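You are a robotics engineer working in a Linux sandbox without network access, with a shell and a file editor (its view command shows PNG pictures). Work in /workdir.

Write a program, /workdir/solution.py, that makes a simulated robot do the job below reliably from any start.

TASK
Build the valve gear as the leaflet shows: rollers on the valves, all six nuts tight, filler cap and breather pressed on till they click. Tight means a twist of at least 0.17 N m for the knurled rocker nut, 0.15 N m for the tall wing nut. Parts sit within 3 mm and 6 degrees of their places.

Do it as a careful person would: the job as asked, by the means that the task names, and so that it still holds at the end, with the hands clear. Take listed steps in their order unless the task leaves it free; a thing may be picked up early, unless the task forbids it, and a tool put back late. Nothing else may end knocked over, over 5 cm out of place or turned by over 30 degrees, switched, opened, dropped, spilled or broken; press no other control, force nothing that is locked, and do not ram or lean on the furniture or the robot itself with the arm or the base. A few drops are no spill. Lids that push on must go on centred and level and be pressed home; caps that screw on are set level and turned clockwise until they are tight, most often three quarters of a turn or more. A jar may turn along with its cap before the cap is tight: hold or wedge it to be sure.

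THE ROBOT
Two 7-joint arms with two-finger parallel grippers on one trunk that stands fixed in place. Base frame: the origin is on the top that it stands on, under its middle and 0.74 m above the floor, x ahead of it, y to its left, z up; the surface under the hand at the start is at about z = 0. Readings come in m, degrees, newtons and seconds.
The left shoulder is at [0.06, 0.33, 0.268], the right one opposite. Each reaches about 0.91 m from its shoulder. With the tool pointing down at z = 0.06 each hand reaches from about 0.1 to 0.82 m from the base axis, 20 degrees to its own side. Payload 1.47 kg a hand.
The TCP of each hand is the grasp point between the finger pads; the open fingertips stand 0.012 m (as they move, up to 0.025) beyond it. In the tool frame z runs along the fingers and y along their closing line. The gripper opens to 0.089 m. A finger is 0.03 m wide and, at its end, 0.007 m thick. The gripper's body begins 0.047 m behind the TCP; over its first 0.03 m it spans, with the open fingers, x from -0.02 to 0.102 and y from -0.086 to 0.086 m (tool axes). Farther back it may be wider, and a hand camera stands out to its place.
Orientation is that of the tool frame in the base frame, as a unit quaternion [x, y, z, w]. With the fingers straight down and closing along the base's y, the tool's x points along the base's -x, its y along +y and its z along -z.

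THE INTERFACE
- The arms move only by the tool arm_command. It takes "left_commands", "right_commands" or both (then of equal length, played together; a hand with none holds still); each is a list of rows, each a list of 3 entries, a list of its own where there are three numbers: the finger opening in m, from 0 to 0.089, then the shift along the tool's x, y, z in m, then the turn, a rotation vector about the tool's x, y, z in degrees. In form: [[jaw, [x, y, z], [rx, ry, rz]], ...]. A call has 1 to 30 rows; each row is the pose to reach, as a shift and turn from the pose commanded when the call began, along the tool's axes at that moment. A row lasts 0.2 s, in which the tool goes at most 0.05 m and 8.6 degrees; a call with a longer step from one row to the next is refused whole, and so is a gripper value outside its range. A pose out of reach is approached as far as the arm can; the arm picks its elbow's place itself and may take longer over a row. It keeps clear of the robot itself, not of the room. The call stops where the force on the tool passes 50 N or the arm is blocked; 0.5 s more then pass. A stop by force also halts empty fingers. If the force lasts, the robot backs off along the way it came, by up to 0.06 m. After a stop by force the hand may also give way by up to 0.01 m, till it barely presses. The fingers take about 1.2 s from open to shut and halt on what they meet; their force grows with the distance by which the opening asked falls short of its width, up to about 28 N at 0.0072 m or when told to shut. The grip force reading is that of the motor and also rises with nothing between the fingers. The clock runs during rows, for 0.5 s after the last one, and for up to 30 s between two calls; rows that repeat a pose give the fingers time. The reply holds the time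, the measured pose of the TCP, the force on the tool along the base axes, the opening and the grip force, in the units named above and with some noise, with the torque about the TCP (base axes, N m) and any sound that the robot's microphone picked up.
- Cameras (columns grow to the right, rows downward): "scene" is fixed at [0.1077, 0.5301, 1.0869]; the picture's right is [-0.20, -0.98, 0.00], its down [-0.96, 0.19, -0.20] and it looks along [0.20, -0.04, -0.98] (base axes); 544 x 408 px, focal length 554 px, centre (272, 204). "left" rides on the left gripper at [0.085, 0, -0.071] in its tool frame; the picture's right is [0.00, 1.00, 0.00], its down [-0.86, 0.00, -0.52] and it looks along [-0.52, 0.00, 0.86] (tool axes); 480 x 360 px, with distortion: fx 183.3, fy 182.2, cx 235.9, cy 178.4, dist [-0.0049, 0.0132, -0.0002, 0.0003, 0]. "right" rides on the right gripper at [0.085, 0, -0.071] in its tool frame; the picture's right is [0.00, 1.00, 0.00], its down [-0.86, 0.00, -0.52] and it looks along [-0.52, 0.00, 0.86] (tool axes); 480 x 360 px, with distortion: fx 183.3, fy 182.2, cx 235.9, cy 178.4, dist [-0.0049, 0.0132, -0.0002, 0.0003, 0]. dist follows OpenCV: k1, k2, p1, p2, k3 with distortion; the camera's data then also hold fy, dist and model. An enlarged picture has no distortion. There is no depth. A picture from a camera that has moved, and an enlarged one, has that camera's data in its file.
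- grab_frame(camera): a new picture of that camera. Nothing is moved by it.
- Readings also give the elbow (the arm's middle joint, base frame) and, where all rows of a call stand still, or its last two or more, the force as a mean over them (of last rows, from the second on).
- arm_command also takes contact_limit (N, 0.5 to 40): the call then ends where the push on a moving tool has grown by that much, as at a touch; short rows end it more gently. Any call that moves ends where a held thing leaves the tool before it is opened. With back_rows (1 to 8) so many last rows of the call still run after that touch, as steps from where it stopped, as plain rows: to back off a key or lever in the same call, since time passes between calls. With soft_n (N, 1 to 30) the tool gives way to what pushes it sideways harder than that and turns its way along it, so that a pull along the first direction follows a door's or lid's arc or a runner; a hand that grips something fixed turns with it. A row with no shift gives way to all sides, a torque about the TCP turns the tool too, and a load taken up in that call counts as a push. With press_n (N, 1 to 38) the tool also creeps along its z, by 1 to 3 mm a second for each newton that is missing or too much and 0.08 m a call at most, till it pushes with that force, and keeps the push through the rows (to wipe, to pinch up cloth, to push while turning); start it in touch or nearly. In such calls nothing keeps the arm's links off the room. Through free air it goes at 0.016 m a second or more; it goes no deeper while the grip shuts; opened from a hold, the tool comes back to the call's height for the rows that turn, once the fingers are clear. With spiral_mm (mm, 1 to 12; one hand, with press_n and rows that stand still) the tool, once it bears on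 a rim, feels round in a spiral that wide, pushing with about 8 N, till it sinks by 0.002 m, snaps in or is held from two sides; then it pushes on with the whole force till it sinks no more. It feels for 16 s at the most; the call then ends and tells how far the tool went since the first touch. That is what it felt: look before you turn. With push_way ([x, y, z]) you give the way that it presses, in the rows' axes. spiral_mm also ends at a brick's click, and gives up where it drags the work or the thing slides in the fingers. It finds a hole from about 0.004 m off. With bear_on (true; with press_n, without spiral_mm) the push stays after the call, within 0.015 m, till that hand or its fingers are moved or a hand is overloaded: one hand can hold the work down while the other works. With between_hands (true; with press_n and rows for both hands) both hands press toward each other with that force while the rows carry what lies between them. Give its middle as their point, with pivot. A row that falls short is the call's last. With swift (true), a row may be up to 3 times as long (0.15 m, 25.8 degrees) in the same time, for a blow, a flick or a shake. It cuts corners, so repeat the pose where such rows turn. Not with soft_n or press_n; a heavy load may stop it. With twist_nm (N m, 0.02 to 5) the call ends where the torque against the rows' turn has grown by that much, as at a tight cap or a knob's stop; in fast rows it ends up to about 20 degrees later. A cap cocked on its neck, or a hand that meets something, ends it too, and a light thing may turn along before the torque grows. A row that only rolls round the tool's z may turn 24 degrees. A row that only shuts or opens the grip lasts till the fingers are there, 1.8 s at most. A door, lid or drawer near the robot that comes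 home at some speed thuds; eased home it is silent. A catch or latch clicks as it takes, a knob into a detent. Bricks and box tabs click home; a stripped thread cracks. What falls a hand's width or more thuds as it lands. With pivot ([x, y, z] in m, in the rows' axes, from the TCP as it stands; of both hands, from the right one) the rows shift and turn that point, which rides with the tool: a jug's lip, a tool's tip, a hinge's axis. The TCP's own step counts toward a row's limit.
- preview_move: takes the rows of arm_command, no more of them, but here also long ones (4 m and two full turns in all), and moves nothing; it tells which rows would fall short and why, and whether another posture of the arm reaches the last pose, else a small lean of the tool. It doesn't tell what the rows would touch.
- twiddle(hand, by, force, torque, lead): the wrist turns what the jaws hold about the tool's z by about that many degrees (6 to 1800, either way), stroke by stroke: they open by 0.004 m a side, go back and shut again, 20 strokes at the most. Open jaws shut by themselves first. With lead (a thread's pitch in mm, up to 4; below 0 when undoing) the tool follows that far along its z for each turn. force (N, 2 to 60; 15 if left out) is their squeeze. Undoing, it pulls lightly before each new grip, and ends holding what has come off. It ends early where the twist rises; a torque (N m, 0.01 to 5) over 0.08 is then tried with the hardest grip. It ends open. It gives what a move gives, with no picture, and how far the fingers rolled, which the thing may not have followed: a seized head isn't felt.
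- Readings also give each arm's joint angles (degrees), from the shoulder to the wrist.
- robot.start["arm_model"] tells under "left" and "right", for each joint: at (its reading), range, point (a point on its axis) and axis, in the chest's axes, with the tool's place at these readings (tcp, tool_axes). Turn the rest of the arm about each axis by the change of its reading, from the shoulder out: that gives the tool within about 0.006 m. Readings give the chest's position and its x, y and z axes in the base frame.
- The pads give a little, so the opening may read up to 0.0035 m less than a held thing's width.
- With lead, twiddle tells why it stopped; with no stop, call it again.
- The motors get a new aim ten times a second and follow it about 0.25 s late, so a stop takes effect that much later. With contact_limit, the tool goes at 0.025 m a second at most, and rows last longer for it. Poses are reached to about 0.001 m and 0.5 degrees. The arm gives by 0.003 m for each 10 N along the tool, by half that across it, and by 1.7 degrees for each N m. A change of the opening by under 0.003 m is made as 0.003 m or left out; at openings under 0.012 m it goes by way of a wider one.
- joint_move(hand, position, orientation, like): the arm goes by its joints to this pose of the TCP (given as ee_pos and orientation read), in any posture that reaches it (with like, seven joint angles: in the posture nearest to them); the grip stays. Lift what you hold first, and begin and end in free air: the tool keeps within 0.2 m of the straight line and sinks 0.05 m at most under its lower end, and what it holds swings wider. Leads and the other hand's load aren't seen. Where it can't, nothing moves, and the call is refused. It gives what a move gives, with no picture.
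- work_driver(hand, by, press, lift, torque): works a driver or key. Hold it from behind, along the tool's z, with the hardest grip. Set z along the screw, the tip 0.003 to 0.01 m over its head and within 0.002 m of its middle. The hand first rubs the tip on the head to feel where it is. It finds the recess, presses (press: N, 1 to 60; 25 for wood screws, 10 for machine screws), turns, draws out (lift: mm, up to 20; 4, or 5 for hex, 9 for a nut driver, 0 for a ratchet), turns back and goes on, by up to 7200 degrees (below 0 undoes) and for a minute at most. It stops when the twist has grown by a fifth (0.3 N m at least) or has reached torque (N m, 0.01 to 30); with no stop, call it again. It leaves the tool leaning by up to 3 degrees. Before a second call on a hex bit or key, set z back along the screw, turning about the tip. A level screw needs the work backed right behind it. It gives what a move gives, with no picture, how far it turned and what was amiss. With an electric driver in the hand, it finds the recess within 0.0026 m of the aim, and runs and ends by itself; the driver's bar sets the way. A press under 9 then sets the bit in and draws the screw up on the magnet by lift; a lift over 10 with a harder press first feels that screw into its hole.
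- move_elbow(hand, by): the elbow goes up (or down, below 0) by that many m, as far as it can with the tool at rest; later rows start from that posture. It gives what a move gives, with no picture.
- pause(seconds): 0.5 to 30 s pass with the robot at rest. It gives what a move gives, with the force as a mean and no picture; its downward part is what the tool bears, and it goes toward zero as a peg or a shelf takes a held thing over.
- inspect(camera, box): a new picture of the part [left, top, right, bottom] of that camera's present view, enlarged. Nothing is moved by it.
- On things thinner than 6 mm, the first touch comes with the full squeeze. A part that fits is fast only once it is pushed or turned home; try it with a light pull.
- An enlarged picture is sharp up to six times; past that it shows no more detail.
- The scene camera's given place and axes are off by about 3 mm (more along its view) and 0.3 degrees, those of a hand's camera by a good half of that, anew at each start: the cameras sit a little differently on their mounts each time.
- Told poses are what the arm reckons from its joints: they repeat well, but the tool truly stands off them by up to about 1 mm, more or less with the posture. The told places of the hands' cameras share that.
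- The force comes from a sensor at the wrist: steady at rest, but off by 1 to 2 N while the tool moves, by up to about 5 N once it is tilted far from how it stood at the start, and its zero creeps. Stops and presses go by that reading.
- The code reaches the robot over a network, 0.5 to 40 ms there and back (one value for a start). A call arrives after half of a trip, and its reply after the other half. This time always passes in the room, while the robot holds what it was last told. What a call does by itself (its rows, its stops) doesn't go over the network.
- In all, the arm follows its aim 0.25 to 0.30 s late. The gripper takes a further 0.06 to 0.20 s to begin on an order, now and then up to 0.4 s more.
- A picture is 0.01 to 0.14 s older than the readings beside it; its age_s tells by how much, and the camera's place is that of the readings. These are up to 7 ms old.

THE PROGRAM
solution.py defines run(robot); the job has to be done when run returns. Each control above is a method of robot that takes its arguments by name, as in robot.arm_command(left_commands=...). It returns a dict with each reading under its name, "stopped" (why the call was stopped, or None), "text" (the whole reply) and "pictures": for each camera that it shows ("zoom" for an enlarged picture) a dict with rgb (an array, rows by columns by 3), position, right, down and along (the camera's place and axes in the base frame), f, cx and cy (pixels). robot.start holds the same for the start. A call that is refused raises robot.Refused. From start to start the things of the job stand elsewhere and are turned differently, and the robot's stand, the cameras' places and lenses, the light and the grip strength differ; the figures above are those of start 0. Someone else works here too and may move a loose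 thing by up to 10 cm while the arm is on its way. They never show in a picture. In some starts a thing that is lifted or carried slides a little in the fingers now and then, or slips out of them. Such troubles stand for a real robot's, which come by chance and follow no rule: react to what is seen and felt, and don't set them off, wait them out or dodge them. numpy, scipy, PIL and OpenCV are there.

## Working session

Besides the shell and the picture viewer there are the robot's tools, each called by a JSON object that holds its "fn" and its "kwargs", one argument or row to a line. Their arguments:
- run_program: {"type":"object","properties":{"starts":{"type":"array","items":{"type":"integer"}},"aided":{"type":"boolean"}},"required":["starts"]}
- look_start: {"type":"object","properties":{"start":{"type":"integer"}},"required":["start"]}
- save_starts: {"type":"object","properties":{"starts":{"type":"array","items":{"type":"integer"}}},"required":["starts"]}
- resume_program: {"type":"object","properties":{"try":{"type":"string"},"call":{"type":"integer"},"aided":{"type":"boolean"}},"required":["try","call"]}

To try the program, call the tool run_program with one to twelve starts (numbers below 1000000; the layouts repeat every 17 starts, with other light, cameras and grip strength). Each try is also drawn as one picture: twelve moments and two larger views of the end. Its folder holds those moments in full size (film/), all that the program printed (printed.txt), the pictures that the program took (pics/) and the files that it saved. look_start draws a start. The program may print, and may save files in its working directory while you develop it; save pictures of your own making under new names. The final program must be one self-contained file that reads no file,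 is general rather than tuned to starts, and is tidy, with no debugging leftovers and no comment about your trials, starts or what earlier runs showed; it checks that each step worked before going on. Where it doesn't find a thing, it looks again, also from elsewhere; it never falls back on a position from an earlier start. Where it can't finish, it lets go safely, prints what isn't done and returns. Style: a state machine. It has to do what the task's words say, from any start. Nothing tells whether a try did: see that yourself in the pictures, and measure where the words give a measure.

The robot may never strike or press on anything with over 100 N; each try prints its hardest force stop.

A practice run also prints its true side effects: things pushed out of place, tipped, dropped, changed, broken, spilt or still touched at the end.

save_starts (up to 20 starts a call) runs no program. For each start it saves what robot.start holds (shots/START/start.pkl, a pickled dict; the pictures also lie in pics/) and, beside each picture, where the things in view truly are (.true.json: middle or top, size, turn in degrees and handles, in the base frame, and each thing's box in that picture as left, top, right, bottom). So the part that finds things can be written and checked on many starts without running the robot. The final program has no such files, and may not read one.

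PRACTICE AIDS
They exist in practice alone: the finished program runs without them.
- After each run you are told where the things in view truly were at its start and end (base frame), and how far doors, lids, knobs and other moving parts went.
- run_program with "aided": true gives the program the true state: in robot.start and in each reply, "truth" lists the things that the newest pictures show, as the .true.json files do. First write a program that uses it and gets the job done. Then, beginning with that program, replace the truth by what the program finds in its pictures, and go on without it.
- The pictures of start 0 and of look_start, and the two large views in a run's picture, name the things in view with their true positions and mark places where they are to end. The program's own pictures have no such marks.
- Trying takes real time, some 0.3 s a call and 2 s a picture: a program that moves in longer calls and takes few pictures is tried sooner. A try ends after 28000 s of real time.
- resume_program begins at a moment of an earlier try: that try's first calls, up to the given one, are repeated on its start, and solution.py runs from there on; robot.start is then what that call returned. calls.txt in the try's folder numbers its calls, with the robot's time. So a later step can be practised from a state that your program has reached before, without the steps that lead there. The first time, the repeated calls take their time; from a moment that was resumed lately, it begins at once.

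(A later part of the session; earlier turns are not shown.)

```bash
cd /workdir; cat dev/src/50_arm.py dev/src/55_moves.py
```

```text
# ---------------------------------------------------------------- the arm's postures

class Trouble(Exception):
    """A step did not work; the state machine decides what to do about it."""


TOOL_SPHERES = np.array([(0, 0, 5, 25), (0, 30, -25, 25), (0, -30, -25, 25), (5, 30, -70, 35), (5, -30, -70, 35),
                         (-35, 0, -105, 30), (85, 0, -75, 25), (0, 0, -130, 45), (0, 0, -190, 42),
                         (0, 0, -250, 45)]) * MM
FOOT_GUARD = np.array([(x, side * y, z, distance) for side in (-1, 1) for x, y, z, distance in (
    (0, 30, -40, 101), (0, 60, -80, 90), (85, 0, -80, 86), (-40, 0, -80, 85), (0, 60, 0, 69), (40, 60, 0, 51),
    (-40, 60, 0, 48))]) * MM  # points of the tool frame, and how far the arm keeps them from its own foot's axis
DETOURS = np.vstack([[(0, shoulder, 0, elbow, 0, 0, 0) for shoulder, elbow in ((0, 0), (-15, -20), (10, -25), (-25, -45))],
                     np.random.default_rng(0).normal(0, (20, 20, 30, 25, 20, 20, 0), (60, 7))])  # joint angles added midway


def effort(posture, others):
    """What it takes to go from a posture to each of the others; flipping the wrist over takes more."""
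    is_flip = others[:, 5] * posture[5] < 0
    return np.linalg.norm(others - posture, axis=1) / 500 + is_flip * (1.0 if posture[5] > 0 else 0.2)


class Chain:
    """One arm's joints. Postures are rows of seven angles."""

    def __init__(self, start, side):
        model = start["arm_model"][side]
        chest = pose(start["chest position"], np.array(start["chest axes"]).T)
        self.at, (self.low, self.high) = np.array(model["at"]), np.array(model["range"]).T
        self.points, self.axes = carry(chest, model["point"]), unit(np.array(model["axis"]) @ chest[:3, :3].T)
        self.tool = chest @ pose(model["tcp"], Rotation.from_matrix(np.array(model["tool_axes"]).T).as_matrix())
        self.foot = self.points[0] * (1, 1, 0)
        self.wall = shift(10.0)  # the wall behind the bench, across its own x; far off till the station is found

    def frames(self, q):
        """The tool's poses, and a point on each joint's axis and that axis."""
        T, points, axes = np.tile(np.eye(4), (len(q), 1, 1)), [], []
        for point, axis, turned in zip(self.points, self.axes, np.radians(q - self.at).T):
            points.append(T[:, :3, :3] @ point + T[:, :3, 3])
            axes.append(T[:, :3, :3] @ axis)
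            K = np.cross(np.eye(3), axis)
            step = np.tile(np.eye(4), (len(q), 1, 1))
            step[:, :3, :3] += np.multiply.outer(np.sin(turned), K) + np.multiply.outer(1 - np.cos(turned), K @ K)
            step[:, :3, 3] = point - step[:, :3, :3] @ point
            T = T @ step
        return T @ self.tool, np.stack(points, 1), np.stack(axes, 1)

    def solve(self, targets, seeds, rounds=30):
        """Postures that reach the targets, found from the seeds by least steps, and which of them do."""
        q = np.clip(seeds, self.low + 1, self.high - 1)
        targets, error = np.broadcast_to(targets, (len(q), 4, 4)), np.ones((len(q), 6))
        for _ in range(rounds):
            i = np.nonzero(np.abs(error).max(1) > 1e-4)[0]
            if not len(i):
                break
            T, points, axes = self.frames(q[i])
            turned = Rotation.from_matrix(targets[i, :3, :3] @ T[:, :3, :3].transpose(0, 2, 1)).as_rotvec()
            error[i] = np.hstack([targets[i, :3, 3] - T[:, :3, 3], 0.25 * turned])
            J = np.concatenate([np.cross(axes, T[:, None, :3, 3] - points), 0.25 * axes], 2)
            for _ in range(2):
                square = J.transpose(0, 2, 1) @ J + 2e-5 * np.eye(6)
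                step = np.degrees(J @ np.linalg.solve(square, error[i, :, None]))[..., 0]
                at_end = ((q[i] >= self.high - 1) & (step > 0)) | ((q[i] <= self.low + 1) & (step < 0))
                J = J * ~at_end[..., None]
            step *= np.minimum(1, 25 / (np.abs(step).max(1, keepdims=True) + 1e-9))
            q[i] = np.clip(q[i] + step, self.low + 1, self.high - 1)
        return q, np.abs(error).max(1) < 5e-4

    def seeds(self, target):
        """Postures to start from: the elbow swung to either side, the wrist plain or flipped."""
        dx, dy, _ = carry(target, (0, 0, -0.25)) - self.foot
        way, heading = self.axes[0, 2], np.degrees(np.arctan2(dy, dx))
        q = np.array([(way * heading + swing, -25, -swing, 130, roll, bend, 0) for swing in (0, -35, 35, -70, 70)
                      for roll, bend in ((0, 70), (-160, -65), (160, -65))], float)
        T, _, axes = self.frames(q)
        own_x, own_z = T[:, :3, 0], axes[:, 6]
        q[:, 6] = np.degrees(np.arctan2(np.cross(own_x, target[:3, 0])[:, None] @ own_z[..., None],
                                        (own_x @ target[:3, 0])[:, None, None]))[:, 0, 0]
        return q

    def off_foot(self, tools):
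        """For each tool pose, how much farther the hand is from the arm's own foot than it has to be."""
        points = carry_all(tools, FOOT_GUARD[:, :3]) - self.foot
        points[..., 2] = np.maximum(0, points[..., 2] - 0.25)
        return (np.linalg.norm(points, axis=2) - FOOT_GUARD[:, 3]).min(1)

    def room(self, q):
        """The least gap between the hand or forearm and the arm's own foot and upper arm, the mast, the other
        arm's foot, the bench and the wall."""
        T, points, _ = self.frames(q)
        shoulder, elbow, wrist = points[:, 1], points[:, 3], points[:, 5]
        forearm = np.stack([wrist + share * (elbow - wrist) for share in (0, 0.3, 0.65)], 1)
        balls = np.concatenate([carry_all(T, TOOL_SPHERES[:, :3]), forearm], 1)
        radii = np.append(TOOL_SPHERES[:, 3], (0.055, 0.05, 0.05))
        gaps = [(balls[..., 2] - radii)[:, -5:].min(1), self.off_foot(T),
                (-carry(inverse(self.wall), balls)[..., 0] - radii).min(1)]
        foot, mast, mirror = np.tile(self.foot, (len(q), 1)), np.zeros((len(q), 3)), (1, -1, 1)
        for a, b, radius, upto in ((foot, shoulder, 0.052, -1), (shoulder, shoulder, 0.08, -1), (shoulder, elbow, 0.06, -2),
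                                   (mast, mast + Z, 0.06, None), (foot * mirror, shoulder * mirror, 0.11, None)):
            line, v = (b - a)[:, None], balls - a[:, None]
            t = np.clip((v * line).sum(2) / ((line ** 2).sum(2) + 1e-9), 0, 1)
            gaps.append((np.linalg.norm(v - t[..., None] * line, axis=2) - radii - radius)[:, :upto].min(1))
        return np.min(gaps, 0)

    def strain(self, q):
        """How awkward each posture is: 0 is easy, above 3 is barely usable."""
        slack, wrist = np.minimum(q - self.low, self.high - q), self.frames(q)[1][:, 5] - self.foot
        behind_mast = ramp(np.degrees(np.arctan2(wrist[:, 1], wrist[:, 0])) * np.sign(self.foot[1]), -85, -110)
        return (np.maximum(0, 1 - slack / 18) ** 2 @ (3, 1.5, 1.5, 1.5, 1.5, 1.5, 4.5)
                + np.maximum(0, 1 - self.room(q) / 0.035) ** 2 * 2
                + np.maximum(0, 1 - np.abs(q[:, 5]) / 20) + np.maximum(0, 1 - q[:, 3] / 45) ** 2 * 3
                + (q[:, 2] / 120) ** 2 + 0.5 * (q[:, 5] < 0) + 1.2 * behind_mast)

    def postures(self, paths, near):
        """For each path (a few tool poses), the posture at its first pose from which all are easiest, and its strain."""
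        paths = np.array(paths)
        seeds = np.array([np.vstack([self.seeds(path[0]), near]) for path in paths])
        count, q, first, strain = seeds.shape[1], seeds.reshape(-1, 7), None, 0
        for targets in paths.transpose(1, 0, 2, 3):
            q, reached = self.solve(np.repeat(targets, count, 0), q)
            first = q if first is None else first
            strain = np.maximum(strain, np.where(reached, self.strain(q), np.inf))
        best = (strain + effort(near, first)).reshape(-1, count).argmin(1) + count * np.arange(len(paths))
        return first[best], strain[best]

    def ways(self, first, last):
        """Yields ways from posture to posture that keep off the robot: straight, or by a detour that stays high.
        A way is a list of legs; to flip over, the wrist first rolls and then bends."""
        least = min(0.01, *self.room(np.array([first, last]))) - 0.005
        wave, ends = np.sin(np.linspace(0, np.pi, 25))[:, None], [first, last]
        if first[5] * last[5] < 0:
            ends.insert(1, np.where(np.arange(7) == 5, 30, min(ends, key=lambda q: q[5])))
        for detour in DETOURS:
            legs = [np.linspace(a, b, 25) + wave * detour * (a[5] * b[5] > 0) for a, b in zip(ends, ends[1:])]
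            way = np.vstack(legs)
            heights = self.frames(way)[0][:, 2, 3]
            if (0.15 < heights.min() and heights.max() < 0.65 and ((way > self.low) & (way < self.high)).all()
                    and self.room(way).min() > least):
                yield legs


# ---------------------------------------------------------------- moving and looking

def between(start, end, fraction):
    turned = spin(fraction * spin_of(end @ inverse(start)))
    return pose(start[:3, 3] + fraction * (end[:3, 3] - start[:3, 3]), turned @ start[:3, :3])


def line(start, end, step=0.04, degrees=7.5):
    """Tool poses from start to end, a row apart, with a gentle start and stop."""
    count = int(np.ceil(max(span(end[:3, 3], start[:3, 3]) / step, span(spin_of(end @ inverse(start))) / degrees, 1)))
    return [between(start, end, f) for f in (np.append(np.arange(count) + 0.5, count) / count if count > 1 else [1.0])]


def raised(T, height):
    return shift(z=max(0.0, height - T[2, 3])) @ T


def swung(a, b):
    """The least rotation that takes direction a to direction b."""
    axis = np.cross(a, b)
    return pose(axes=spin(unit(axis if span(axis) > 1e-9 else np.cross(a, (0.3, 0.5, 0.8))) * angle(a, b)))


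def stops_on(poses, at):
    """Where to stop next on a way through poses, the best first: as far on as the way is fairly straight."""
    gone = np.cumsum([0] + [span(a[:3, 3], b[:3, 3]) for a, b in zip(poses, poses[1:])])
    return sorted(range(len(poses) - 1, at, -2), key=lambda i: abs(gone[i] - gone[at] - 0.3))


class Arm:
    """One arm with its gripper and camera."""

    def __init__(self, robot, side, bench):
        self.robot, self.side, self.bench = robot, side, bench
        self.chain, self.mount = Chain(robot.start, side), pose()
        self.lens = robot.start["pictures"][side]
        self.load = self.hold = self.held_width = None  # the part in the fingers, its pose in the tool frame, its width
        self.sounds = ""
        self.read(robot.start)
        self.aim, self.opening = self.T, min(self.width, WIDEST)  # what was last commanded

    def read(self, reply):
        side = self.side
        self.T = pose(reply[side + "_ee_pos"], Rotation.from_quat(reply[side + "_orientation"]).as_matrix())
        self.q = np.array(reply[side + "_joint angles"])
        self.width, self.force = reply[side + "_width"], np.array(reply[side + "_wrist_force"])
        self.reply, self.torque = reply, np.array(reply[side + "_torque"])
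        self.sounds += str(reply.get("heard") or "")
        if self.load:
            self.load.T = self.T @ self.hold

    def call(self, control, aim=None, **arguments):
        """Calls a control that moves the arm, and keeps track of the commanded pose, which rows start from."""
        try:
            self.read(getattr(self.robot, control)(**arguments))
        except self.robot.Refused as refusal:
            raise Trouble(f"{control} was refused: {refusal}") from refusal
        followed = aim is not None and not self.reply["stopped"] and self.off(aim) < 0.003
        self.aim = between(aim, self.T, 0.25) if followed else self.T
        return self.reply

    def rows(self, rows, **options):
        """Plays rows of (opening, shift, turn) given in the tool's present axes."""
        opening, step, turned = rows[-1]
        commands = [[float(jaw), [float(v) for v in a], [float(v) for v in b]] for jaw, a, b in rows]
        self.call("arm_command", self.aim @ pose(step, spin(turned)), **{self.side + "_commands": commands}, **options)
        self.opening = opening
        trace(self, rows, options)  #DBG
        return self.reply

    def follow(self, poses, opening=None, **options):
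        opening = self.opening if opening is None else opening
        while True:
            count = 1
            while count < min(30, len(poses)) and span(spin_of(inverse(self.aim) @ poses[count])) < 165:
                count += 1
            steps, poses = [inverse(self.aim) @ T for T in poses[:count]], poses[count:]
            reply = self.rows([(opening, step[:3, 3], spin_of(step)) for step in steps], **options)
            if reply["stopped"] or not poses or self.off(poses[0]) > 0.06:
                return reply
            poses = line(self.aim, poses[0]) + poses[1:]

    def off(self, T):
        """How far the tool is from T, a degree counting as 2 mm."""
        return max(span(self.T[:3, 3], T[:3, 3]), 2 * MM * span(spin_of(inverse(self.T) @ T)))

    def arrive(self, T):
        if self.reply["stopped"] or self.off(T) > 0.02:
            raise Trouble(f"the arm fell short by {self.off(T):.3f} m: {self.reply['stopped']}")

    def go(self, T, opening=None, step=0.04):
        self.follow(line(self.aim, T, step) + [T], opening)
        self.arrive(T)

    def feel(self, T, limit, step=0.002):
        """Goes slowly towards T and tells whether a touch stopped it."""
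        return bool(self.follow(line(self.aim, T, step, 2) + [T], contact_limit=limit)["stopped"])

    def reaches(self, T, opening):
        """Whether the robot itself finds a posture for T that keeps clear of its own body."""
        step = inverse(self.aim) @ T
        row = [opening, step[:3, 3].tolist(), spin_of(step).tolist()]
        text = self.robot.preview_move(**{self.side + "_commands": [row]})["text"]
        if "short by" in text: say('  preview', show(T), text[:400].replace('\n', ' | '))  #DBG
        return "short by" not in text or ("another posture" in text and "no clear" not in text)

    def jaw(self, opening):
        return self.rows([(opening, (0, 0, 0), (0, 0, 0))] * 2)

    def push(self, force, turns=(0,) * 5, **options):
        """Presses straight down, standing still or turning about the vertical."""
        down = -self.T[2, :3]
        return self.rows([(self.opening, (0, 0, 0), a * down) for a in turns], press_n=force, push_way=down.tolist(),
                         **options)

    def body(self, opening=None):
        """The gripper and its load in the tool frame."""
        solids = gripper(round(max(self.width, opening or 0) / MM))
        return solids + self.load.shape.solids.at(self.hold) if self.load else solids

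    def is_clear(self, poses, body, obstacles):
        """Whether the hand keeps off all things on this way; over its two ends it may pass closer."""
        ends = [(T[:2, 3], min(obstacles.gap(body.at(T)) - MM, 0.005)) for T in (poses[0], poses[-1])]
        return all(obstacles.gap(body.at(T)) >= min([0.015] + [gap + 0.15 * span(T[:2, 3], at) for at, gap in ends])
                   for T in poses[1:-1])

    def strain_along(self, poses):
        """The worst strain on the way if the joints follow these poses by least steps, and the last posture."""
        way = [self.q]
        for T in poses:
            q, reached = self.chain.solve(T, way[-1][None], 6)
            if not reached[0]:
                return np.inf, self.q
            way.append(q[0])
        return self.chain.strain(np.array(way[1:])).max(), way[-1]

    def travel(self, T, then=(), opening=None):
        """Goes through free air to T, in a posture from which the poses in then can be reached as well."""
        body, obstacles = self.body(opening), self.bench.obstacles(self.load)
        strain = self.chain.postures([[T, *then]], self.q)[1][0]
        if strain > HARD:
            raise Trouble("no posture reaches there")
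        allowed, start = max(strain, self.chain.strain(self.q[None])[0]) + 0.5, self.aim
        for height in (0, 0.1, 0.16, 0.22):
            corners = [start, raised(start, height), raised(T, height), T]
            legs = [(a, b) for a, b in zip(corners, corners[1:]) if not np.allclose(a, b)]
            way = [start] + [step for a, b in legs for step in line(a, b)]
            if len(way) < 26 and self.is_clear([start] + [s for a, b in legs for s in line(a, b, 0.015)], body, obstacles):
                worst, q = self.strain_along(way + [s for a, b in zip((T, *then), then) for s in line(a, b)])
                if worst <= allowed and self.chain.strain(q[None])[0] <= strain + 0.5:
                    if self.follow(way[1:] + [T], opening)["stopped"] or self.off(T) < 0.02:
                        return self.arrive(T)
                    break
        self.swing(T, then, opening, body, obstacles)

    def swing(self, T, then, opening, body, obstacles):
        """Travels by the joints, well above the work, where straight moves would wind the arm up."""
        ways = []
        for height, back in itertools.product((0.2, 0.27, 0.36), (0.0, 0.06)):
            begin, end = (raised(P @ shift(z=-back * (P[2, 3] < height)), height) for P in (self.aim, T))
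            rise, first = self.strain_along(line(self.aim, begin))
            (last,), (strain,) = self.chain.postures([[end, T, *then]], first)
            if max(rise, strain) == np.inf:
                continue
            for legs in itertools.islice(self.chain.ways(first, last), 8):
                poses = list(self.chain.frames(np.vstack(legs))[0])
                if self.is_clear(line(self.aim, begin) + poses + line(end, T), body, obstacles):
                    ways.append((max(rise, strain) + 0.2 * len(ways), begin, legs))
                    break
            if ways and ways[-1][0] < 1.5:
                break
        if not ways:
            raise Trouble("no clear way leads there")
        _, begin, legs = min(ways, key=lambda way: way[0])
        say('  swing', show(self.T), np.round(self.q), '->', show(T), np.round(legs[-1][-1]), len(legs))  #DBG
        if self.off(begin) > 0.01:
            self.follow(line(self.aim, begin))
        for joints in legs:
            self.follow_joints(joints)
        self.go(T, opening)

    def follow_joints(self, joints):
        """Goes through a row of postures, with stops that keep the tool to their way; by rows where that is refused."""
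        poses, at = self.chain.frames(joints)[0], 0
        while at < len(joints) - 1:
            stop = next((i for i in stops_on(poses, at)[:5] if self.joint_move(poses[i], joints[i])), None)
            if stop is None:
                stop = min(at + 3, len(joints) - 1)
                self.go(poses[stop])
            at = stop

    def joint_move(self, T, posture):
        """Goes by the joints to T; false if the robot refuses."""
        try:
            self.call("joint_move", hand=self.side, position=T[:3, 3].tolist(), like=posture.tolist(),
                      orientation=Rotation.from_matrix(T[:3, :3]).as_quat().tolist())
        except Trouble as trouble:
            open('trace.txt', 'a').write(f'refused {np.round(posture)} {show(T)} {trouble}\n')  #DBG
            return False
        trace(self, [], f'joint_move {np.round(posture)}')  #DBG
        self.arrive(T)
        return True

    def picture(self, points=None, margin=0.0):
        """A picture from where the camera is, enlarged to hold the points with a margin round them."""
        if points is None:
            reply = self.robot.grab_frame(camera=self.side)
        else:
            whole = Picture(self.lens, self.T, self.width, self.mount)
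            whole.T = self.T @ CAMERA
            pixels = np.clip(whole.project(points), 0, whole.size)
            half = (pixels.max(0) - pixels.min(0)) / 2 + margin * whole.scale(np.mean(points, 0))
            half = np.array([4, 3]) * int(np.clip(np.ceil(max(half / (4, 3))), 10, whole.size[1] // 6))
            middle = np.clip(np.round((pixels.max(0) + pixels.min(0)) / 2), half, whole.size - half)
            box = [int(v) for v in (*(middle - half), *(middle + half))]
            reply = self.robot.inspect(camera=self.side, box=box)
        data = reply["pictures"][self.side if points is None else "zoom"]
        picture = Picture(data, self.T, self.width, self.mount)
        note_picture(self, picture, reply)  #DBG
        return picture

    def look(self, points, distance, margin, unlike=(), yaw=None, opening=None, at=None):
        """Takes the camera to where it sees the points from above, but unlike from some earlier eyes; takes a picture."""
        middle, solids = points.mean(0), self.bench.solids(at)
        sights = [-Z] + [spin(Z * a) @ spin(Y * lean) @ -Z for lean in (18, 36) for a in range(0, 360, 45)]
        views = []
        for sight in sights:
            eye = middle - distance * sight
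            cost = abs(angle(sight, -Z) - 18 * isinstance(at, Part)) / 50 + 4 * solids.hide(points, eye).mean() + sum(
                2.5 * max(0.0, 1 - angle(sight, middle - earlier) / 33) for earlier in unlike)
            for heading in (yaw_of(self.T) if yaw is None else yaw) + np.arange(0, 360, 45):
                R = swung(-Z, sight) @ tool_down(heading, 12)
                T = pose(eye - carry(R, CAMERA[:3, 3])) @ R
                turned = span(spin_of(T @ inverse(self.T))) if yaw is None else 2 * abs(wrap(heading - yaw))
                views.append((cost + turned / 200 + angle(T[:3, 2], -Z) / 100, T))
        views = sorted(views, key=lambda view: view[0])[:70]
        postures, strains = self.chain.postures([[T] for _, T in views], self.q)
        body, obstacles, tries = self.body(opening), self.bench.obstacles(self.load), 0
        for i in np.argsort([cost for cost, _ in views] + 0.7 * strains + effort(self.q, postures)):
            if strains[i] < 2.5 and tries < 4 and obstacles.gap(body.at(views[i][1])) > 0.018:
                try:
                    self.travel(views[i][1], opening=opening)
                    return self.picture(points, margin)
                except Trouble as trouble:
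                    say('view failed', trouble)  #DBG
                    tries += 1
        raise Trouble("the camera cannot be brought there")


HARD = 4.0
```

```bash
cd /workdir; cat dev/src/60_plan.py; sed -n 90,198p dev/src/30_tables.py
```

```text
# ---------------------------------------------------------------- choosing how to take a part and put it down

STEEPEST = 58  # how far the tool may lean
MARGINS = ((6, 3, 0.0), (4, 1, 0.4), (2, 0, 1.0))  # the gaps (mm) inside and outside the open fingers, and their cost
OFFSETS = np.array([0, -4, 4, -8, 8, -12, 12, -18, 18, -27, 27, -34, 34]) * MM  # along a grip, from its middle
PITCHES = np.array([tool_down(0, pitch) for pitch in np.arange(0, 360, 11.25)])


@dataclass
class Stance:
    """A pose of the tool at a part, the opening with which the fingers come or go, and how awkward it all is.
    For taking a part: also the tool's pose in the part's frame, the width there, and whether it suits the seat."""
    T: np.ndarray
    opening: float
    cost: float
    G: np.ndarray = None
    width: float = 0.0
    to_seat: bool = False


def lean_of(tools):
    return np.degrees(np.arccos(np.clip(-tools[..., 2, 2], -1, 1)))


def lifted(tools, heights):
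    """Tool poses raised at right angles to their closing lines, so that what is between the pads stays there."""
    up = unit(Z - tools[..., 2:3, 1] * tools[..., :3, 1])
    tools = tools.copy()
    tools[..., :3, 3] += up * np.expand_dims(heights / up[..., 2], -1)
    return tools


def corners(shape, T):
    low, high = shape.cloud.min(0), shape.cloud.max(0)
    return carry(T, list(itertools.product(*zip(low, high))))


def likenesses(kind, T):
    """All poses in which a part stands as it does at T."""
    return [centred(kind.shape, T @ twin @ turned, carry(T, kind.shape.centre))
            for twin in (UPRIGHT, *kind.twins) for turned in (ALL_ROUND if kind.spins else [UPRIGHT])]


def tidied(kind, T):
    """The same pose with the part's z as high as its twins allow and, if it is round, its y level."""
    T = max((centred(kind.shape, T @ twin, carry(T, kind.shape.centre)) for twin in (UPRIGHT, *kind.twins)),
            key=lambda twin: round(twin[2, 2], 3))
    return T @ turn(Z, np.degrees(np.arctan2(-T[2, 1], -T[2, 0]))) if kind.is_round and abs(T[2, 2]) < 0.999 else T


def nearest_likeness(kind, target, T):
    """The pose, of those in which a part stands as at target, to which it turns least from T."""
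    twins = [centred(kind.shape, target @ twin, carry(target, kind.shape.centre)) for twin in (UPRIGHT, *kind.twins)]
    if kind.spins:
        twins = [pose(twin[:3, 3], swung(T[:3, 2], twin[:3, 2])[:3, :3] @ T[:3, :3]) for twin in twins]
    return min(twins, key=lambda twin: span(spin_of(twin @ inverse(T))))


def sits(kind, T, seat):
    """Whether a part at T is in its place."""
    seat, centre = nearest_likeness(kind, seat, T), kind.shape.centre
    return span(carry(T, centre), carry(seat, centre)) < 0.003 and span(spin_of(T @ inverse(seat))) < 6


def lies_on(upper, lower):
    """Whether lifting the lower part would lift the upper one."""
    cloud = carry(upper.T, upper.shape.cloud)
    return any(lower.shape.solids.at(shift(z=z) @ lower.T).distance(cloud).min() < -2 * MM for z in (0.006, 0.014, 0.03))


@lru_cache(maxsize=None)
def faces(shape, grip, way):
    """Points between the two faces that a grip pinches, and points at which the part is wider than that."""
    frame = pose(np.array(grip.middle) * MM) @ grip.ways[way]
    grid, across = carry(frame, box_of_shifts((50, 0, 50), 1)), frame[:3, 1] * MM
    within, beyond = ([shape.solids.distance(grid + side * (grip.width / 2 + more) * across) < 0 for side in (-1, 1)]
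                      for more in (-0.15, 1.3))
    return grid[within[0] & within[1]], np.vstack([grid[beyond[0] | beyond[1]][::3], 10 * Z + 10])


def bite(tools, points, width):
    """For each tool pose, how far inside the pads' outline the innermost of the points lies."""
    x, z = (tools[:, :3, k] @ points.T - (tools[:, :3, k] * tools[:, :3, 3]).sum(1)[:, None] for k in (0, 2))
    return np.minimum(0.015 - np.abs(x), fingertip(width) - z).max(1)


def grasps(part, grip, way, skew, relief):
    """Yields, for each margin, the tool poses at which the pads pinch a part one way, as deep as the things round it
    allow; the same in the frame of the part, which shutting turns by skew; their costs; and the opening."""
    frame, width = part.T @ pose(np.array(grip.middle) * MM) @ grip.ways[way], grip.width * MM
    tools = frame @ PITCHES @ shift(z=grip.depth * MM - fingertip(width))
    tools = tools[lean_of(tools) < STEEPEST]
    along = min(frame[:3, 0], frame[:3, 2], key=lambda axis: abs(axis[2]))
    pitch = np.degrees(np.arccos(np.minimum(1, np.abs(tools[:, :3, 2] @ frame[:3, :3]).max(1))))
    prior = (grip.cost + np.abs(OFFSETS)[:, None] / 0.015 + lean_of(tools) / 50 + pitch / 80 + abs(skew) / 12).ravel()
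    pivots = frame[:3, 3] + np.outer(OFFSETS, along)
    turns = np.repeat([pose(pivot) @ turn(Z, skew) @ pose(-pivot) for pivot in pivots], len(tools), 0)
    nominal = np.concatenate([pose(offset * along) @ tools for offset in OFFSETS])
    pinched, wider = (carry(part.T, points) for points in faces(part.shape, grip, way))
    i = np.nonzero(bite(nominal, pinched, width) > 2 * MM)[0]
    for clearance, leeway, cost in MARGINS:
        opening = min(round(grip.width + 2 * clearance + 0.6 * abs(skew)), 88)
        points = gripper_points(opening, round(grip.width))
        rise = np.maximum(0, relief.rise(turns[i] @ nominal[i], points, leeway) + 0.8 * MM)
        tools = lifted(nominal[i], rise)
        depth, turned = bite(tools, pinched, width), turns[i] @ tools
        inmost = ((corners(part.shape, part.T) - tools[:, None, :3, 3]) @ tools[:, :3, 2:3]).min((1, 2))
        fine = (depth > 2 * MM) & (bite(tools, wider, width) < -MM) & (inmost > -0.04)
        for height in (0.0, 0.006, 0.015):
            fine[fine] = relief.rise(lifted(turned[fine], height), points, leeway) < 0
        costs = prior[i] + cost + rise / 0.02 + 6 * np.maximum(0, 1 - depth / 0.007) ** 2
        if fine.any():
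            yield turned[fine], inverse(part.T) @ tools[fine], costs[fine], opening * MM


def settlings(part, G, width):
    """The ways to let a part go over the bench, squarely or askew, for each tool pose G in the part's frame:
    their costs, the directions in the part's frame that then point up, and the heights of its centre."""
    shape, back, angles = part.shape, -G[:, :3, 2], np.radians(np.arange(0, 85, 12))[:, None]
    own = shape.solids.hulls().reshape(-1, 3) - shape.centre
    hand = carry_all(G, gripper(round(width / MM) + 12, round(width / MM)).hulls().reshape(-1, 3)) - shape.centre
    found, urge = [], 5 * (1 + part.moves)
    for rest, twin in itertools.product(part.kind.rests, (UPRIGHT, *part.kind.twins)):
        up = np.tile((rest @ twin)[2, :3], (len(G), 1))
        up = unit(back * (1, 1, 0) + 1e-6 * X) if part.kind.is_round and abs(rest[2, 2]) < 0.5 else up
        aside = unit(back - (back * up).sum(1)[:, None] * up + 1e-6 * np.roll(up, 1, 1))
        ups = np.cos(angles) * up[:, None] + np.sin(angles) * aside[:, None]
        height, lean = -(ups @ own.T).min(2), np.degrees(np.arccos(np.clip((ups * back[:, None]).sum(2), -1, 1)))
        drop = np.maximum(0, 1.5 * MM - (ups @ hand.transpose(0, 2, 1)).min(2) - height)
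        weight = height + 0.25 * height[:, :1] * np.cos(angles.T)  # how high its weight is, to be on the safe side
        may_topple = np.cumsum(np.diff(weight, append=0) < 0, 1) * angles.T > 0
        cost = (urge * (tilt_of(rest) / 90 + 3 * may_topple) + (np.degrees(angles.T) / 24) ** 2 + drop / 0.003
                + np.abs(height - height[:, :1]) / 0.008 + lean / 100 + 100 * (lean > STEEPEST + 8))
        found.append((cost, ups, height + drop))
    return [np.concatenate(arrays, 1) for arrays in zip(*found)]


def suits_seat(kind, grip, G):
    """Which tool poses in a part's frame leave the tool upright enough to fit the part, or square where it may not lean."""
    lean = np.min([lean_of(twin @ G) for twin in (UPRIGHT, *kind.twins)], 0)
    is_square = (lean < 1) & (np.linalg.norm(G[:, :2, 3] / MM - grip.middle[:2], axis=1) < 1)
    return (grip.cost < 1) & (lean < kind.slant if kind.slant else is_square)


def easiest(arm, stances, path_of):
    """Yields the stances that the arm can take along a path of poses, the least awkward first."""
    waiting, ready = sorted(stances, key=lambda s: s.cost), []
    while waiting or ready:
        if ready and (not waiting or ready[0].cost < waiting[0].cost + 0.7):
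            yield ready.pop(0)
            continue
        batch, waiting = waiting[:32], waiting[32:]
        postures, strains = arm.chain.postures([path_of(s.T) for s in batch], arm.q)
        for s, cost in zip(batch, 0.7 * strains + effort(arm.q, postures)):
            s.cost += cost
        ready = sorted(ready + [s for s, strain in zip(batch, strains) if strain < HARD], key=lambda s: s.cost)


def first_reached(arm, stances):
    return next((s for s in itertools.islice(stances, 40) if arm.reaches(s.T, s.opening)), None)


def like_failed(bench, tools):
    """The cost of tool poses for being like those that have not worked."""
    return sum(2 * np.maximum(0, 1 - np.linalg.norm((tools - failed) * (1, 1, 1, 10), axis=(1, 2)) / 0.6)
               for failed in bench.failed_tools)


def options(arm, part, relief, to_seat):
    """For each way that the tool can point, the best stances for taking a part to its seat and to a free spot."""
    kind, best = part.kind, {}
    ways = [(grip, k) for grip in kind.grips for k, way in enumerate(grip.ways) if abs(part.T[2] @ way[:, 1]) < 0.5]
    skews = [0] if kind.is_round and abs(part.T[2, 2]) > 0.7 else [0, -15, 15, -30, 30]
    for (grip, way), skew in itertools.product(ways, skews):
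        for tools, G, costs, opening in grasps(part, grip, way, skew, relief):
            costs += 2 * np.maximum(0, 1 - arm.chain.off_foot(tools) / 0.02) ** 2
            costs += like_failed(arm.bench, tools)
            routes = {True: costs + 100 * ~(suits_seat(kind, grip, G) & (to_seat and not skew)),
                      False: costs + 3 + settlings(part, G, grip.width * MM)[0].min(1)}
            for (direct, costs), i in itertools.product(routes.items(), range(len(tools))):
                key = (grip, direct, *np.round(tools[i, :3, :3], 2).ravel())
                if costs[i] < (best[key].cost if key in best else 100):
                    best[key] = Stance(tools[i], opening, costs[i], G[i], grip.width * MM, direct)
    return best.values()


def at_part(arm, part, seat):
    """The best stance for taking a part: straight to its seat, if one is given, or else to a free spot; or None."""
    relief = Relief(arm.bench.solids(part))
    stances = easiest(arm, options(arm, part, relief, seat is not None), lambda T: [lifted(T, 0.045), T])
    return first_reached(arm, (s for s in stances if not s.to_seat or at_seat(arm, part.kind, seat, s.G, s.width, relief)))


def seat_path(kind, tool):
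    """The poses that fitting takes the tool through: over the work, down and, if it has to screw, round and up."""
    strokes = [tool @ turn(Z, a) for a in (60, 120, 180)] + [shift(z=0.03) @ tool @ HALF_TURN]
    return [shift(z=0.07) @ tool, tool] + (strokes if kind.torque else [])


def at_seat(arm, kind, seat, G, width, relief, slack=MM):
    """The best stance for fitting a part that is held at G (the tool's pose in the part's frame), or None."""
    tools, stances = shift(z=kind.fall) @ np.array(likenesses(kind, seat)) @ G, {}
    for clearance, leeway, cost in ((2, 0, 0.9), (4, 0, 0.5), (2, 2, 0.4), (4, 2, 0.0)):
        opening = round(width / MM) + 2 * clearance
        rise = relief.rise(tools, gripper_points(opening, round(width / MM)), kind.leeway + leeway)
        costs = cost + np.maximum(0, rise) / MM
        for i in np.nonzero((rise < slack) & (lean_of(tools) < kind.slant + 4))[0]:
            if i not in stances or costs[i] < stances[i].cost:
                stances[i] = Stance(tools[i], opening * MM, costs[i])
    return next(easiest(arm, stances.values(), lambda T: seat_path(kind, T)), None)


def free_spots(bench, part):
    """Places on the bare bench and their costs: best near the part, with room round them and clear of the robot."""
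    spots = carry(bench.station, box_of_shifts((200, 280, 0), 10)) * (1, 1, 0)
    solids = bench.solids(part)
    room = np.min([solids.distance(spots + height * Z) for height in (0.003, 0.06)], 0) - min(part.shape.reach, 0.05)
    to_part, to_foot, to_mast = (np.linalg.norm(spots - place, axis=1) for place in (part.centre, bench.feet[0], 0))
    costs = (to_part / 0.4 + (np.maximum(0, 0.05 - room) / 0.04) ** 2 + np.maximum(0, 0.23 - to_foot) / 0.05
             + np.maximum(0, 0.22 - to_mast) / 0.05 + np.maximum(0, -spots[:, 1]) / 0.1)
    chosen, is_open = [], room > -0.01
    while len(chosen) < 24 and is_open.any():
        chosen.append(np.argmin(costs + 100 * ~is_open))
        is_open &= np.linalg.norm(spots - spots[chosen[-1]], axis=1) > 0.025
    return spots[chosen], costs[chosen]


def at_rest(arm):
    """The best stance for letting the part in the fingers go over a free spot, as near to upright as may be; or None."""
    part, G, width = arm.load, inverse(arm.hold), round(arm.held_width / MM)
    relief, (spots, spot_costs) = Relief(arm.bench.solids(part)), free_spots(arm.bench, part)
    (costs,), (ups,), (heights,) = settlings(part, G[None], arm.held_width)
    points, stances = np.hstack([gripper_points(width + 12, width), columns(carry(arm.hold, part.shape.cloud[::3]))]), []
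    for k in np.argsort(costs)[:12]:
        turns = [centred(part.shape, turned @ swung(ups[k], Z), (heights[k] + MM) * Z) @ G for turned in ALL_ROUND[::2]]
        tools = np.concatenate([pose(spot) @ turns for spot in spots])
        total = costs[k] + np.repeat(spot_costs, len(turns)) + like_failed(arm.bench, tools)
        stances += [Stance(tools[i], (width + 12) * MM, total[i]) for i in np.nonzero(relief.rise(tools, points, 8) < 0)[0]]
    return first_reached(arm, easiest(arm, stances, lambda T: [shift(z=0.06) @ T, T]))
    homes: list = field(default_factory=list)  # where such parts stand ready, if they have a stand
    slant: float = 0.0  # how far the tool may lean from the part's axis while fitting it
    fall: float = 0.0  # how far above its seat the fingers have to let go
    leeway: int = 0  # the gap (mm) that the open fingers keep from other things at the seat
    plain: float = 0.5  # the share of its edges that show when it is there
    plain_fallen: float = 0.5  # the same when it lies on its side
    fastening: str = ""
    torque: float = 0.0

    @property
    def is_small(self):
        return self.shape.reach < 0.05

    @property
    def spins(self):
        """Whether it may be fitted turned any way about its own axis."""
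        return self.is_round or self.torque > 0


def places(x, ys, z):
    return [shift(x * MM, y * MM, z * MM) for y in ys]


UPRIGHT, ON_SIDE, OTHER_SIDE, OVERTURNED = (turn(X, a) for a in (0, 90, -90, 180))
HALF_TURN = turn(Z, 180)
ANY_WAY, EITHER_WAY = [UPRIGHT, ON_SIDE, OVERTURNED], (HALF_TURN, OVERTURNED, HALF_TURN @ OVERTURNED)
ALL_ROUND = [turn(Z, a) for a in range(0, 360, 15)]
ACROSS_X, ACROSS_Y, ACROSS_Z = ALL_ROUND[6::12], ALL_ROUND[::12], [ON_SIDE, OTHER_SIDE]

RODS = Kind("pushrod", ROD, "steel", places(25, VALVES, 14.5), 0.0355,
            [Grip((0, 0, z), 7.8, ALL_ROUND, 7) for z in (62, 7)] + [Grip((0, 0, 34.5), 69, ACROSS_Z, 3.5, 1)],
            [ON_SIDE], (10, 20), (OVERTURNED,), True,
            homes=places(36, (-281, -241, -201, -161), 4.5), slant=57, plain=0.35, plain_fallen=0.58)
GUIDES = Kind("pushrod guide", GUIDE, "cream", places(25, (-40, 40), 50), 0.034,
              [Grip((0, 0, 5), 58, ACROSS_Y, 3), Grip((0, 0, 5), 16, ACROSS_X, 3, 0.5),
               Grip((0, 0, 5), 10, ACROSS_Z, 6, 1)], [UPRIGHT, turn(Y, 90)], (18,), EITHER_WAY, slant=23)
ROCKERS = Kind("rocker", ROCKER, "gold", places(0, VALVES, 77.8), 0.0232,
               [Grip((0, 0, 10), 20.4, ACROSS_Y, 6), Grip((0.5, 0, 11), 60, ACROSS_X, 7, 1),
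                Grip((0, 0, 11), 15, ACROSS_Y, 7, 1), Grip((0, 0, 8), 16, ACROSS_Z, 7, 1)],
               ANY_WAY + [OTHER_SIDE], (18,), slant=34)
NUTS = Kind("knurled nut", NUT, "black", places(0, VALVES, 94), 0.013,
            [Grip((0, 0, 9.5), 22, ALL_ROUND, 3.5), Grip((0, 0, 7.4), 14.8, ACROSS_Z, 7, 1)],
            ANY_WAY, (20, 40), is_round=True, fastening="twiddle", torque=0.17)
GASKETS = Kind("gasket", GASKET, "cork", places(0, [0], 50), 0.025,
               [Grip((x, 0, 2), 8.2, ACROSS_X, 3) for x in (-42.9, 42.9)], [UPRIGHT], (5,), EITHER_WAY,
               fall=0.013, leeway=-2)
COVERS = Kind("cover", COVER, "red", places(0, [0], 54), 0.021,
              [Grip((0, 0, 76), 27.6, ALL_ROUND, 8)], [UPRIGHT], (5,), slant=12, plain=0.4)
WING_NUTS = Kind("wing nut", WING_NUT, "steel", places(0, END_STUDS, 58.4), 0.0166,
                 [Grip((0, 0, 73), 7.7, ACROSS_Y, 7), Grip((0, 0, 40), 9.8, ALL_ROUND, 7, 1),
                  Grip((0, 0, 14), 14, ALL_ROUND, 7, 1), Grip((0, 0, 38.5), 77, ACROSS_Z, 5, 1)],
                 [UPRIGHT, ON_SIDE], (10, 20), (HALF_TURN,), homes=places(-36, (-276, -166), 22),
                 plain=0.35, plain_fallen=0.48, fastening="strokes", torque=0.15)
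BREATHERS = Kind("breather", BREATHER, "cream", places(0, [-52], 118.4), 0.011,
                 [Grip((0, 0, 23), 27, ALL_ROUND, 8), Grip((0, 0, 16.25), 32.5, ACROSS_Z, 7, 1)],
                 ANY_WAY, (15, 30), is_round=True, fastening="press")
CAPS = Kind("filler cap", CAP, "yellow", places(0, [0], 130.4), 0.009,
            [Grip((0, 0, 8.5), 37.4, ALL_ROUND, 5), Grip((0, 0, 7.75), 15.5, ACROSS_Z, 9, 1)],
            ANY_WAY, (15,), is_round=True, fastening="press")
LEAFLET_ORDER = (RODS, GUIDES, ROCKERS, NUTS, GASKETS, COVERS, WING_NUTS, BREATHERS, CAPS)


# ---------------------------------------------------------------- the gripper (tool frame)

CAMERA = pose((0.085, 0, -0.071), spin(Y * -31.2) @ spin(Z * 90))
WIDEST = 0.089


def fingertip(opening):
    """How far the fingertips stand beyond the TCP."""
    return np.sqrt(0.055 ** 2 - (opening / 2 - 0.009) ** 2) - 0.03


def strut(a, b, width, thickness):
    """A link of the gripper between two points (y, z)."""
    (ya, za), (yb, zb) = a, b
    lean = np.degrees(np.arctan2(ya - yb, zb - za))
    return moved(shift(0, ya * MM, za * MM) @ turn(X, lean),
                 slab(0, 0, width, thickness, (-4, span(a, b) + 4), "black"))


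@lru_cache(maxsize=None)
def gripper(opening_mm, shut_to_mm=None):
    """The gripper's solids; with shut_to_mm, all that its fingers sweep while they shut that far."""
    half, inner = opening_mm / 2, (opening_mm if shut_to_mm is None else shut_to_mm) / 2
    tip = fingertip(2 * inner * MM) / MM
    solids = [block((-24, 35), (-54, 54), (-150, -46), "steel"), block((-58, -24), (-35, 35), (-150, -78), "black"),
              drum(0, 0, 90, (-290, -150), "steel"), block((66, 103), (-20, 20), (-112, -54), "clear"),
              block((35, 70), (-20, 20), (-150, -95), "clear")]
    for s in (-1, 1):
        solids += [block((-15, 15), (s * inner, s * (half + 7)), (tip - 38, tip), "black"),
                   block((-8, 8), (s * (half + 7), s * (half + 13.5)), (tip - 45, tip - 10), "black"),
                   strut((s * (half + 8), tip - 44), (s * (half + 44), tip - 68), 22, 16),
                   strut((s * (half + 8), tip - 44), (s * 20, -68), 26, 12)]
    return Solids.of(solids)


@lru_cache(maxsize=None)
def gripper_points(opening_mm, shut_to_mm):
    """Points (as columns) all over the gripper as it shuts, closest together on the fingers."""
    solids, points = gripper(opening_mm, shut_to_mm), []
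    for frame, half in zip(solids.frames, solids.half):
        behind = max(0.0, -frame[2, 3] - 0.01)
        half = half + min(0.1 * behind, 2 * MM)
        ranges = [np.linspace(-h, h, 2 + int(2 * h / (4 * MM + 0.05 * behind))) for h in half]
        grid = np.stack(np.meshgrid(*ranges), -1).reshape(-1, 3)
        points.append(carry(frame, grid[(np.abs(grid) == half).any(1)]))
    points = np.vstack(points)
    return columns(points[solids.distance(points) < 8 * MM])
```

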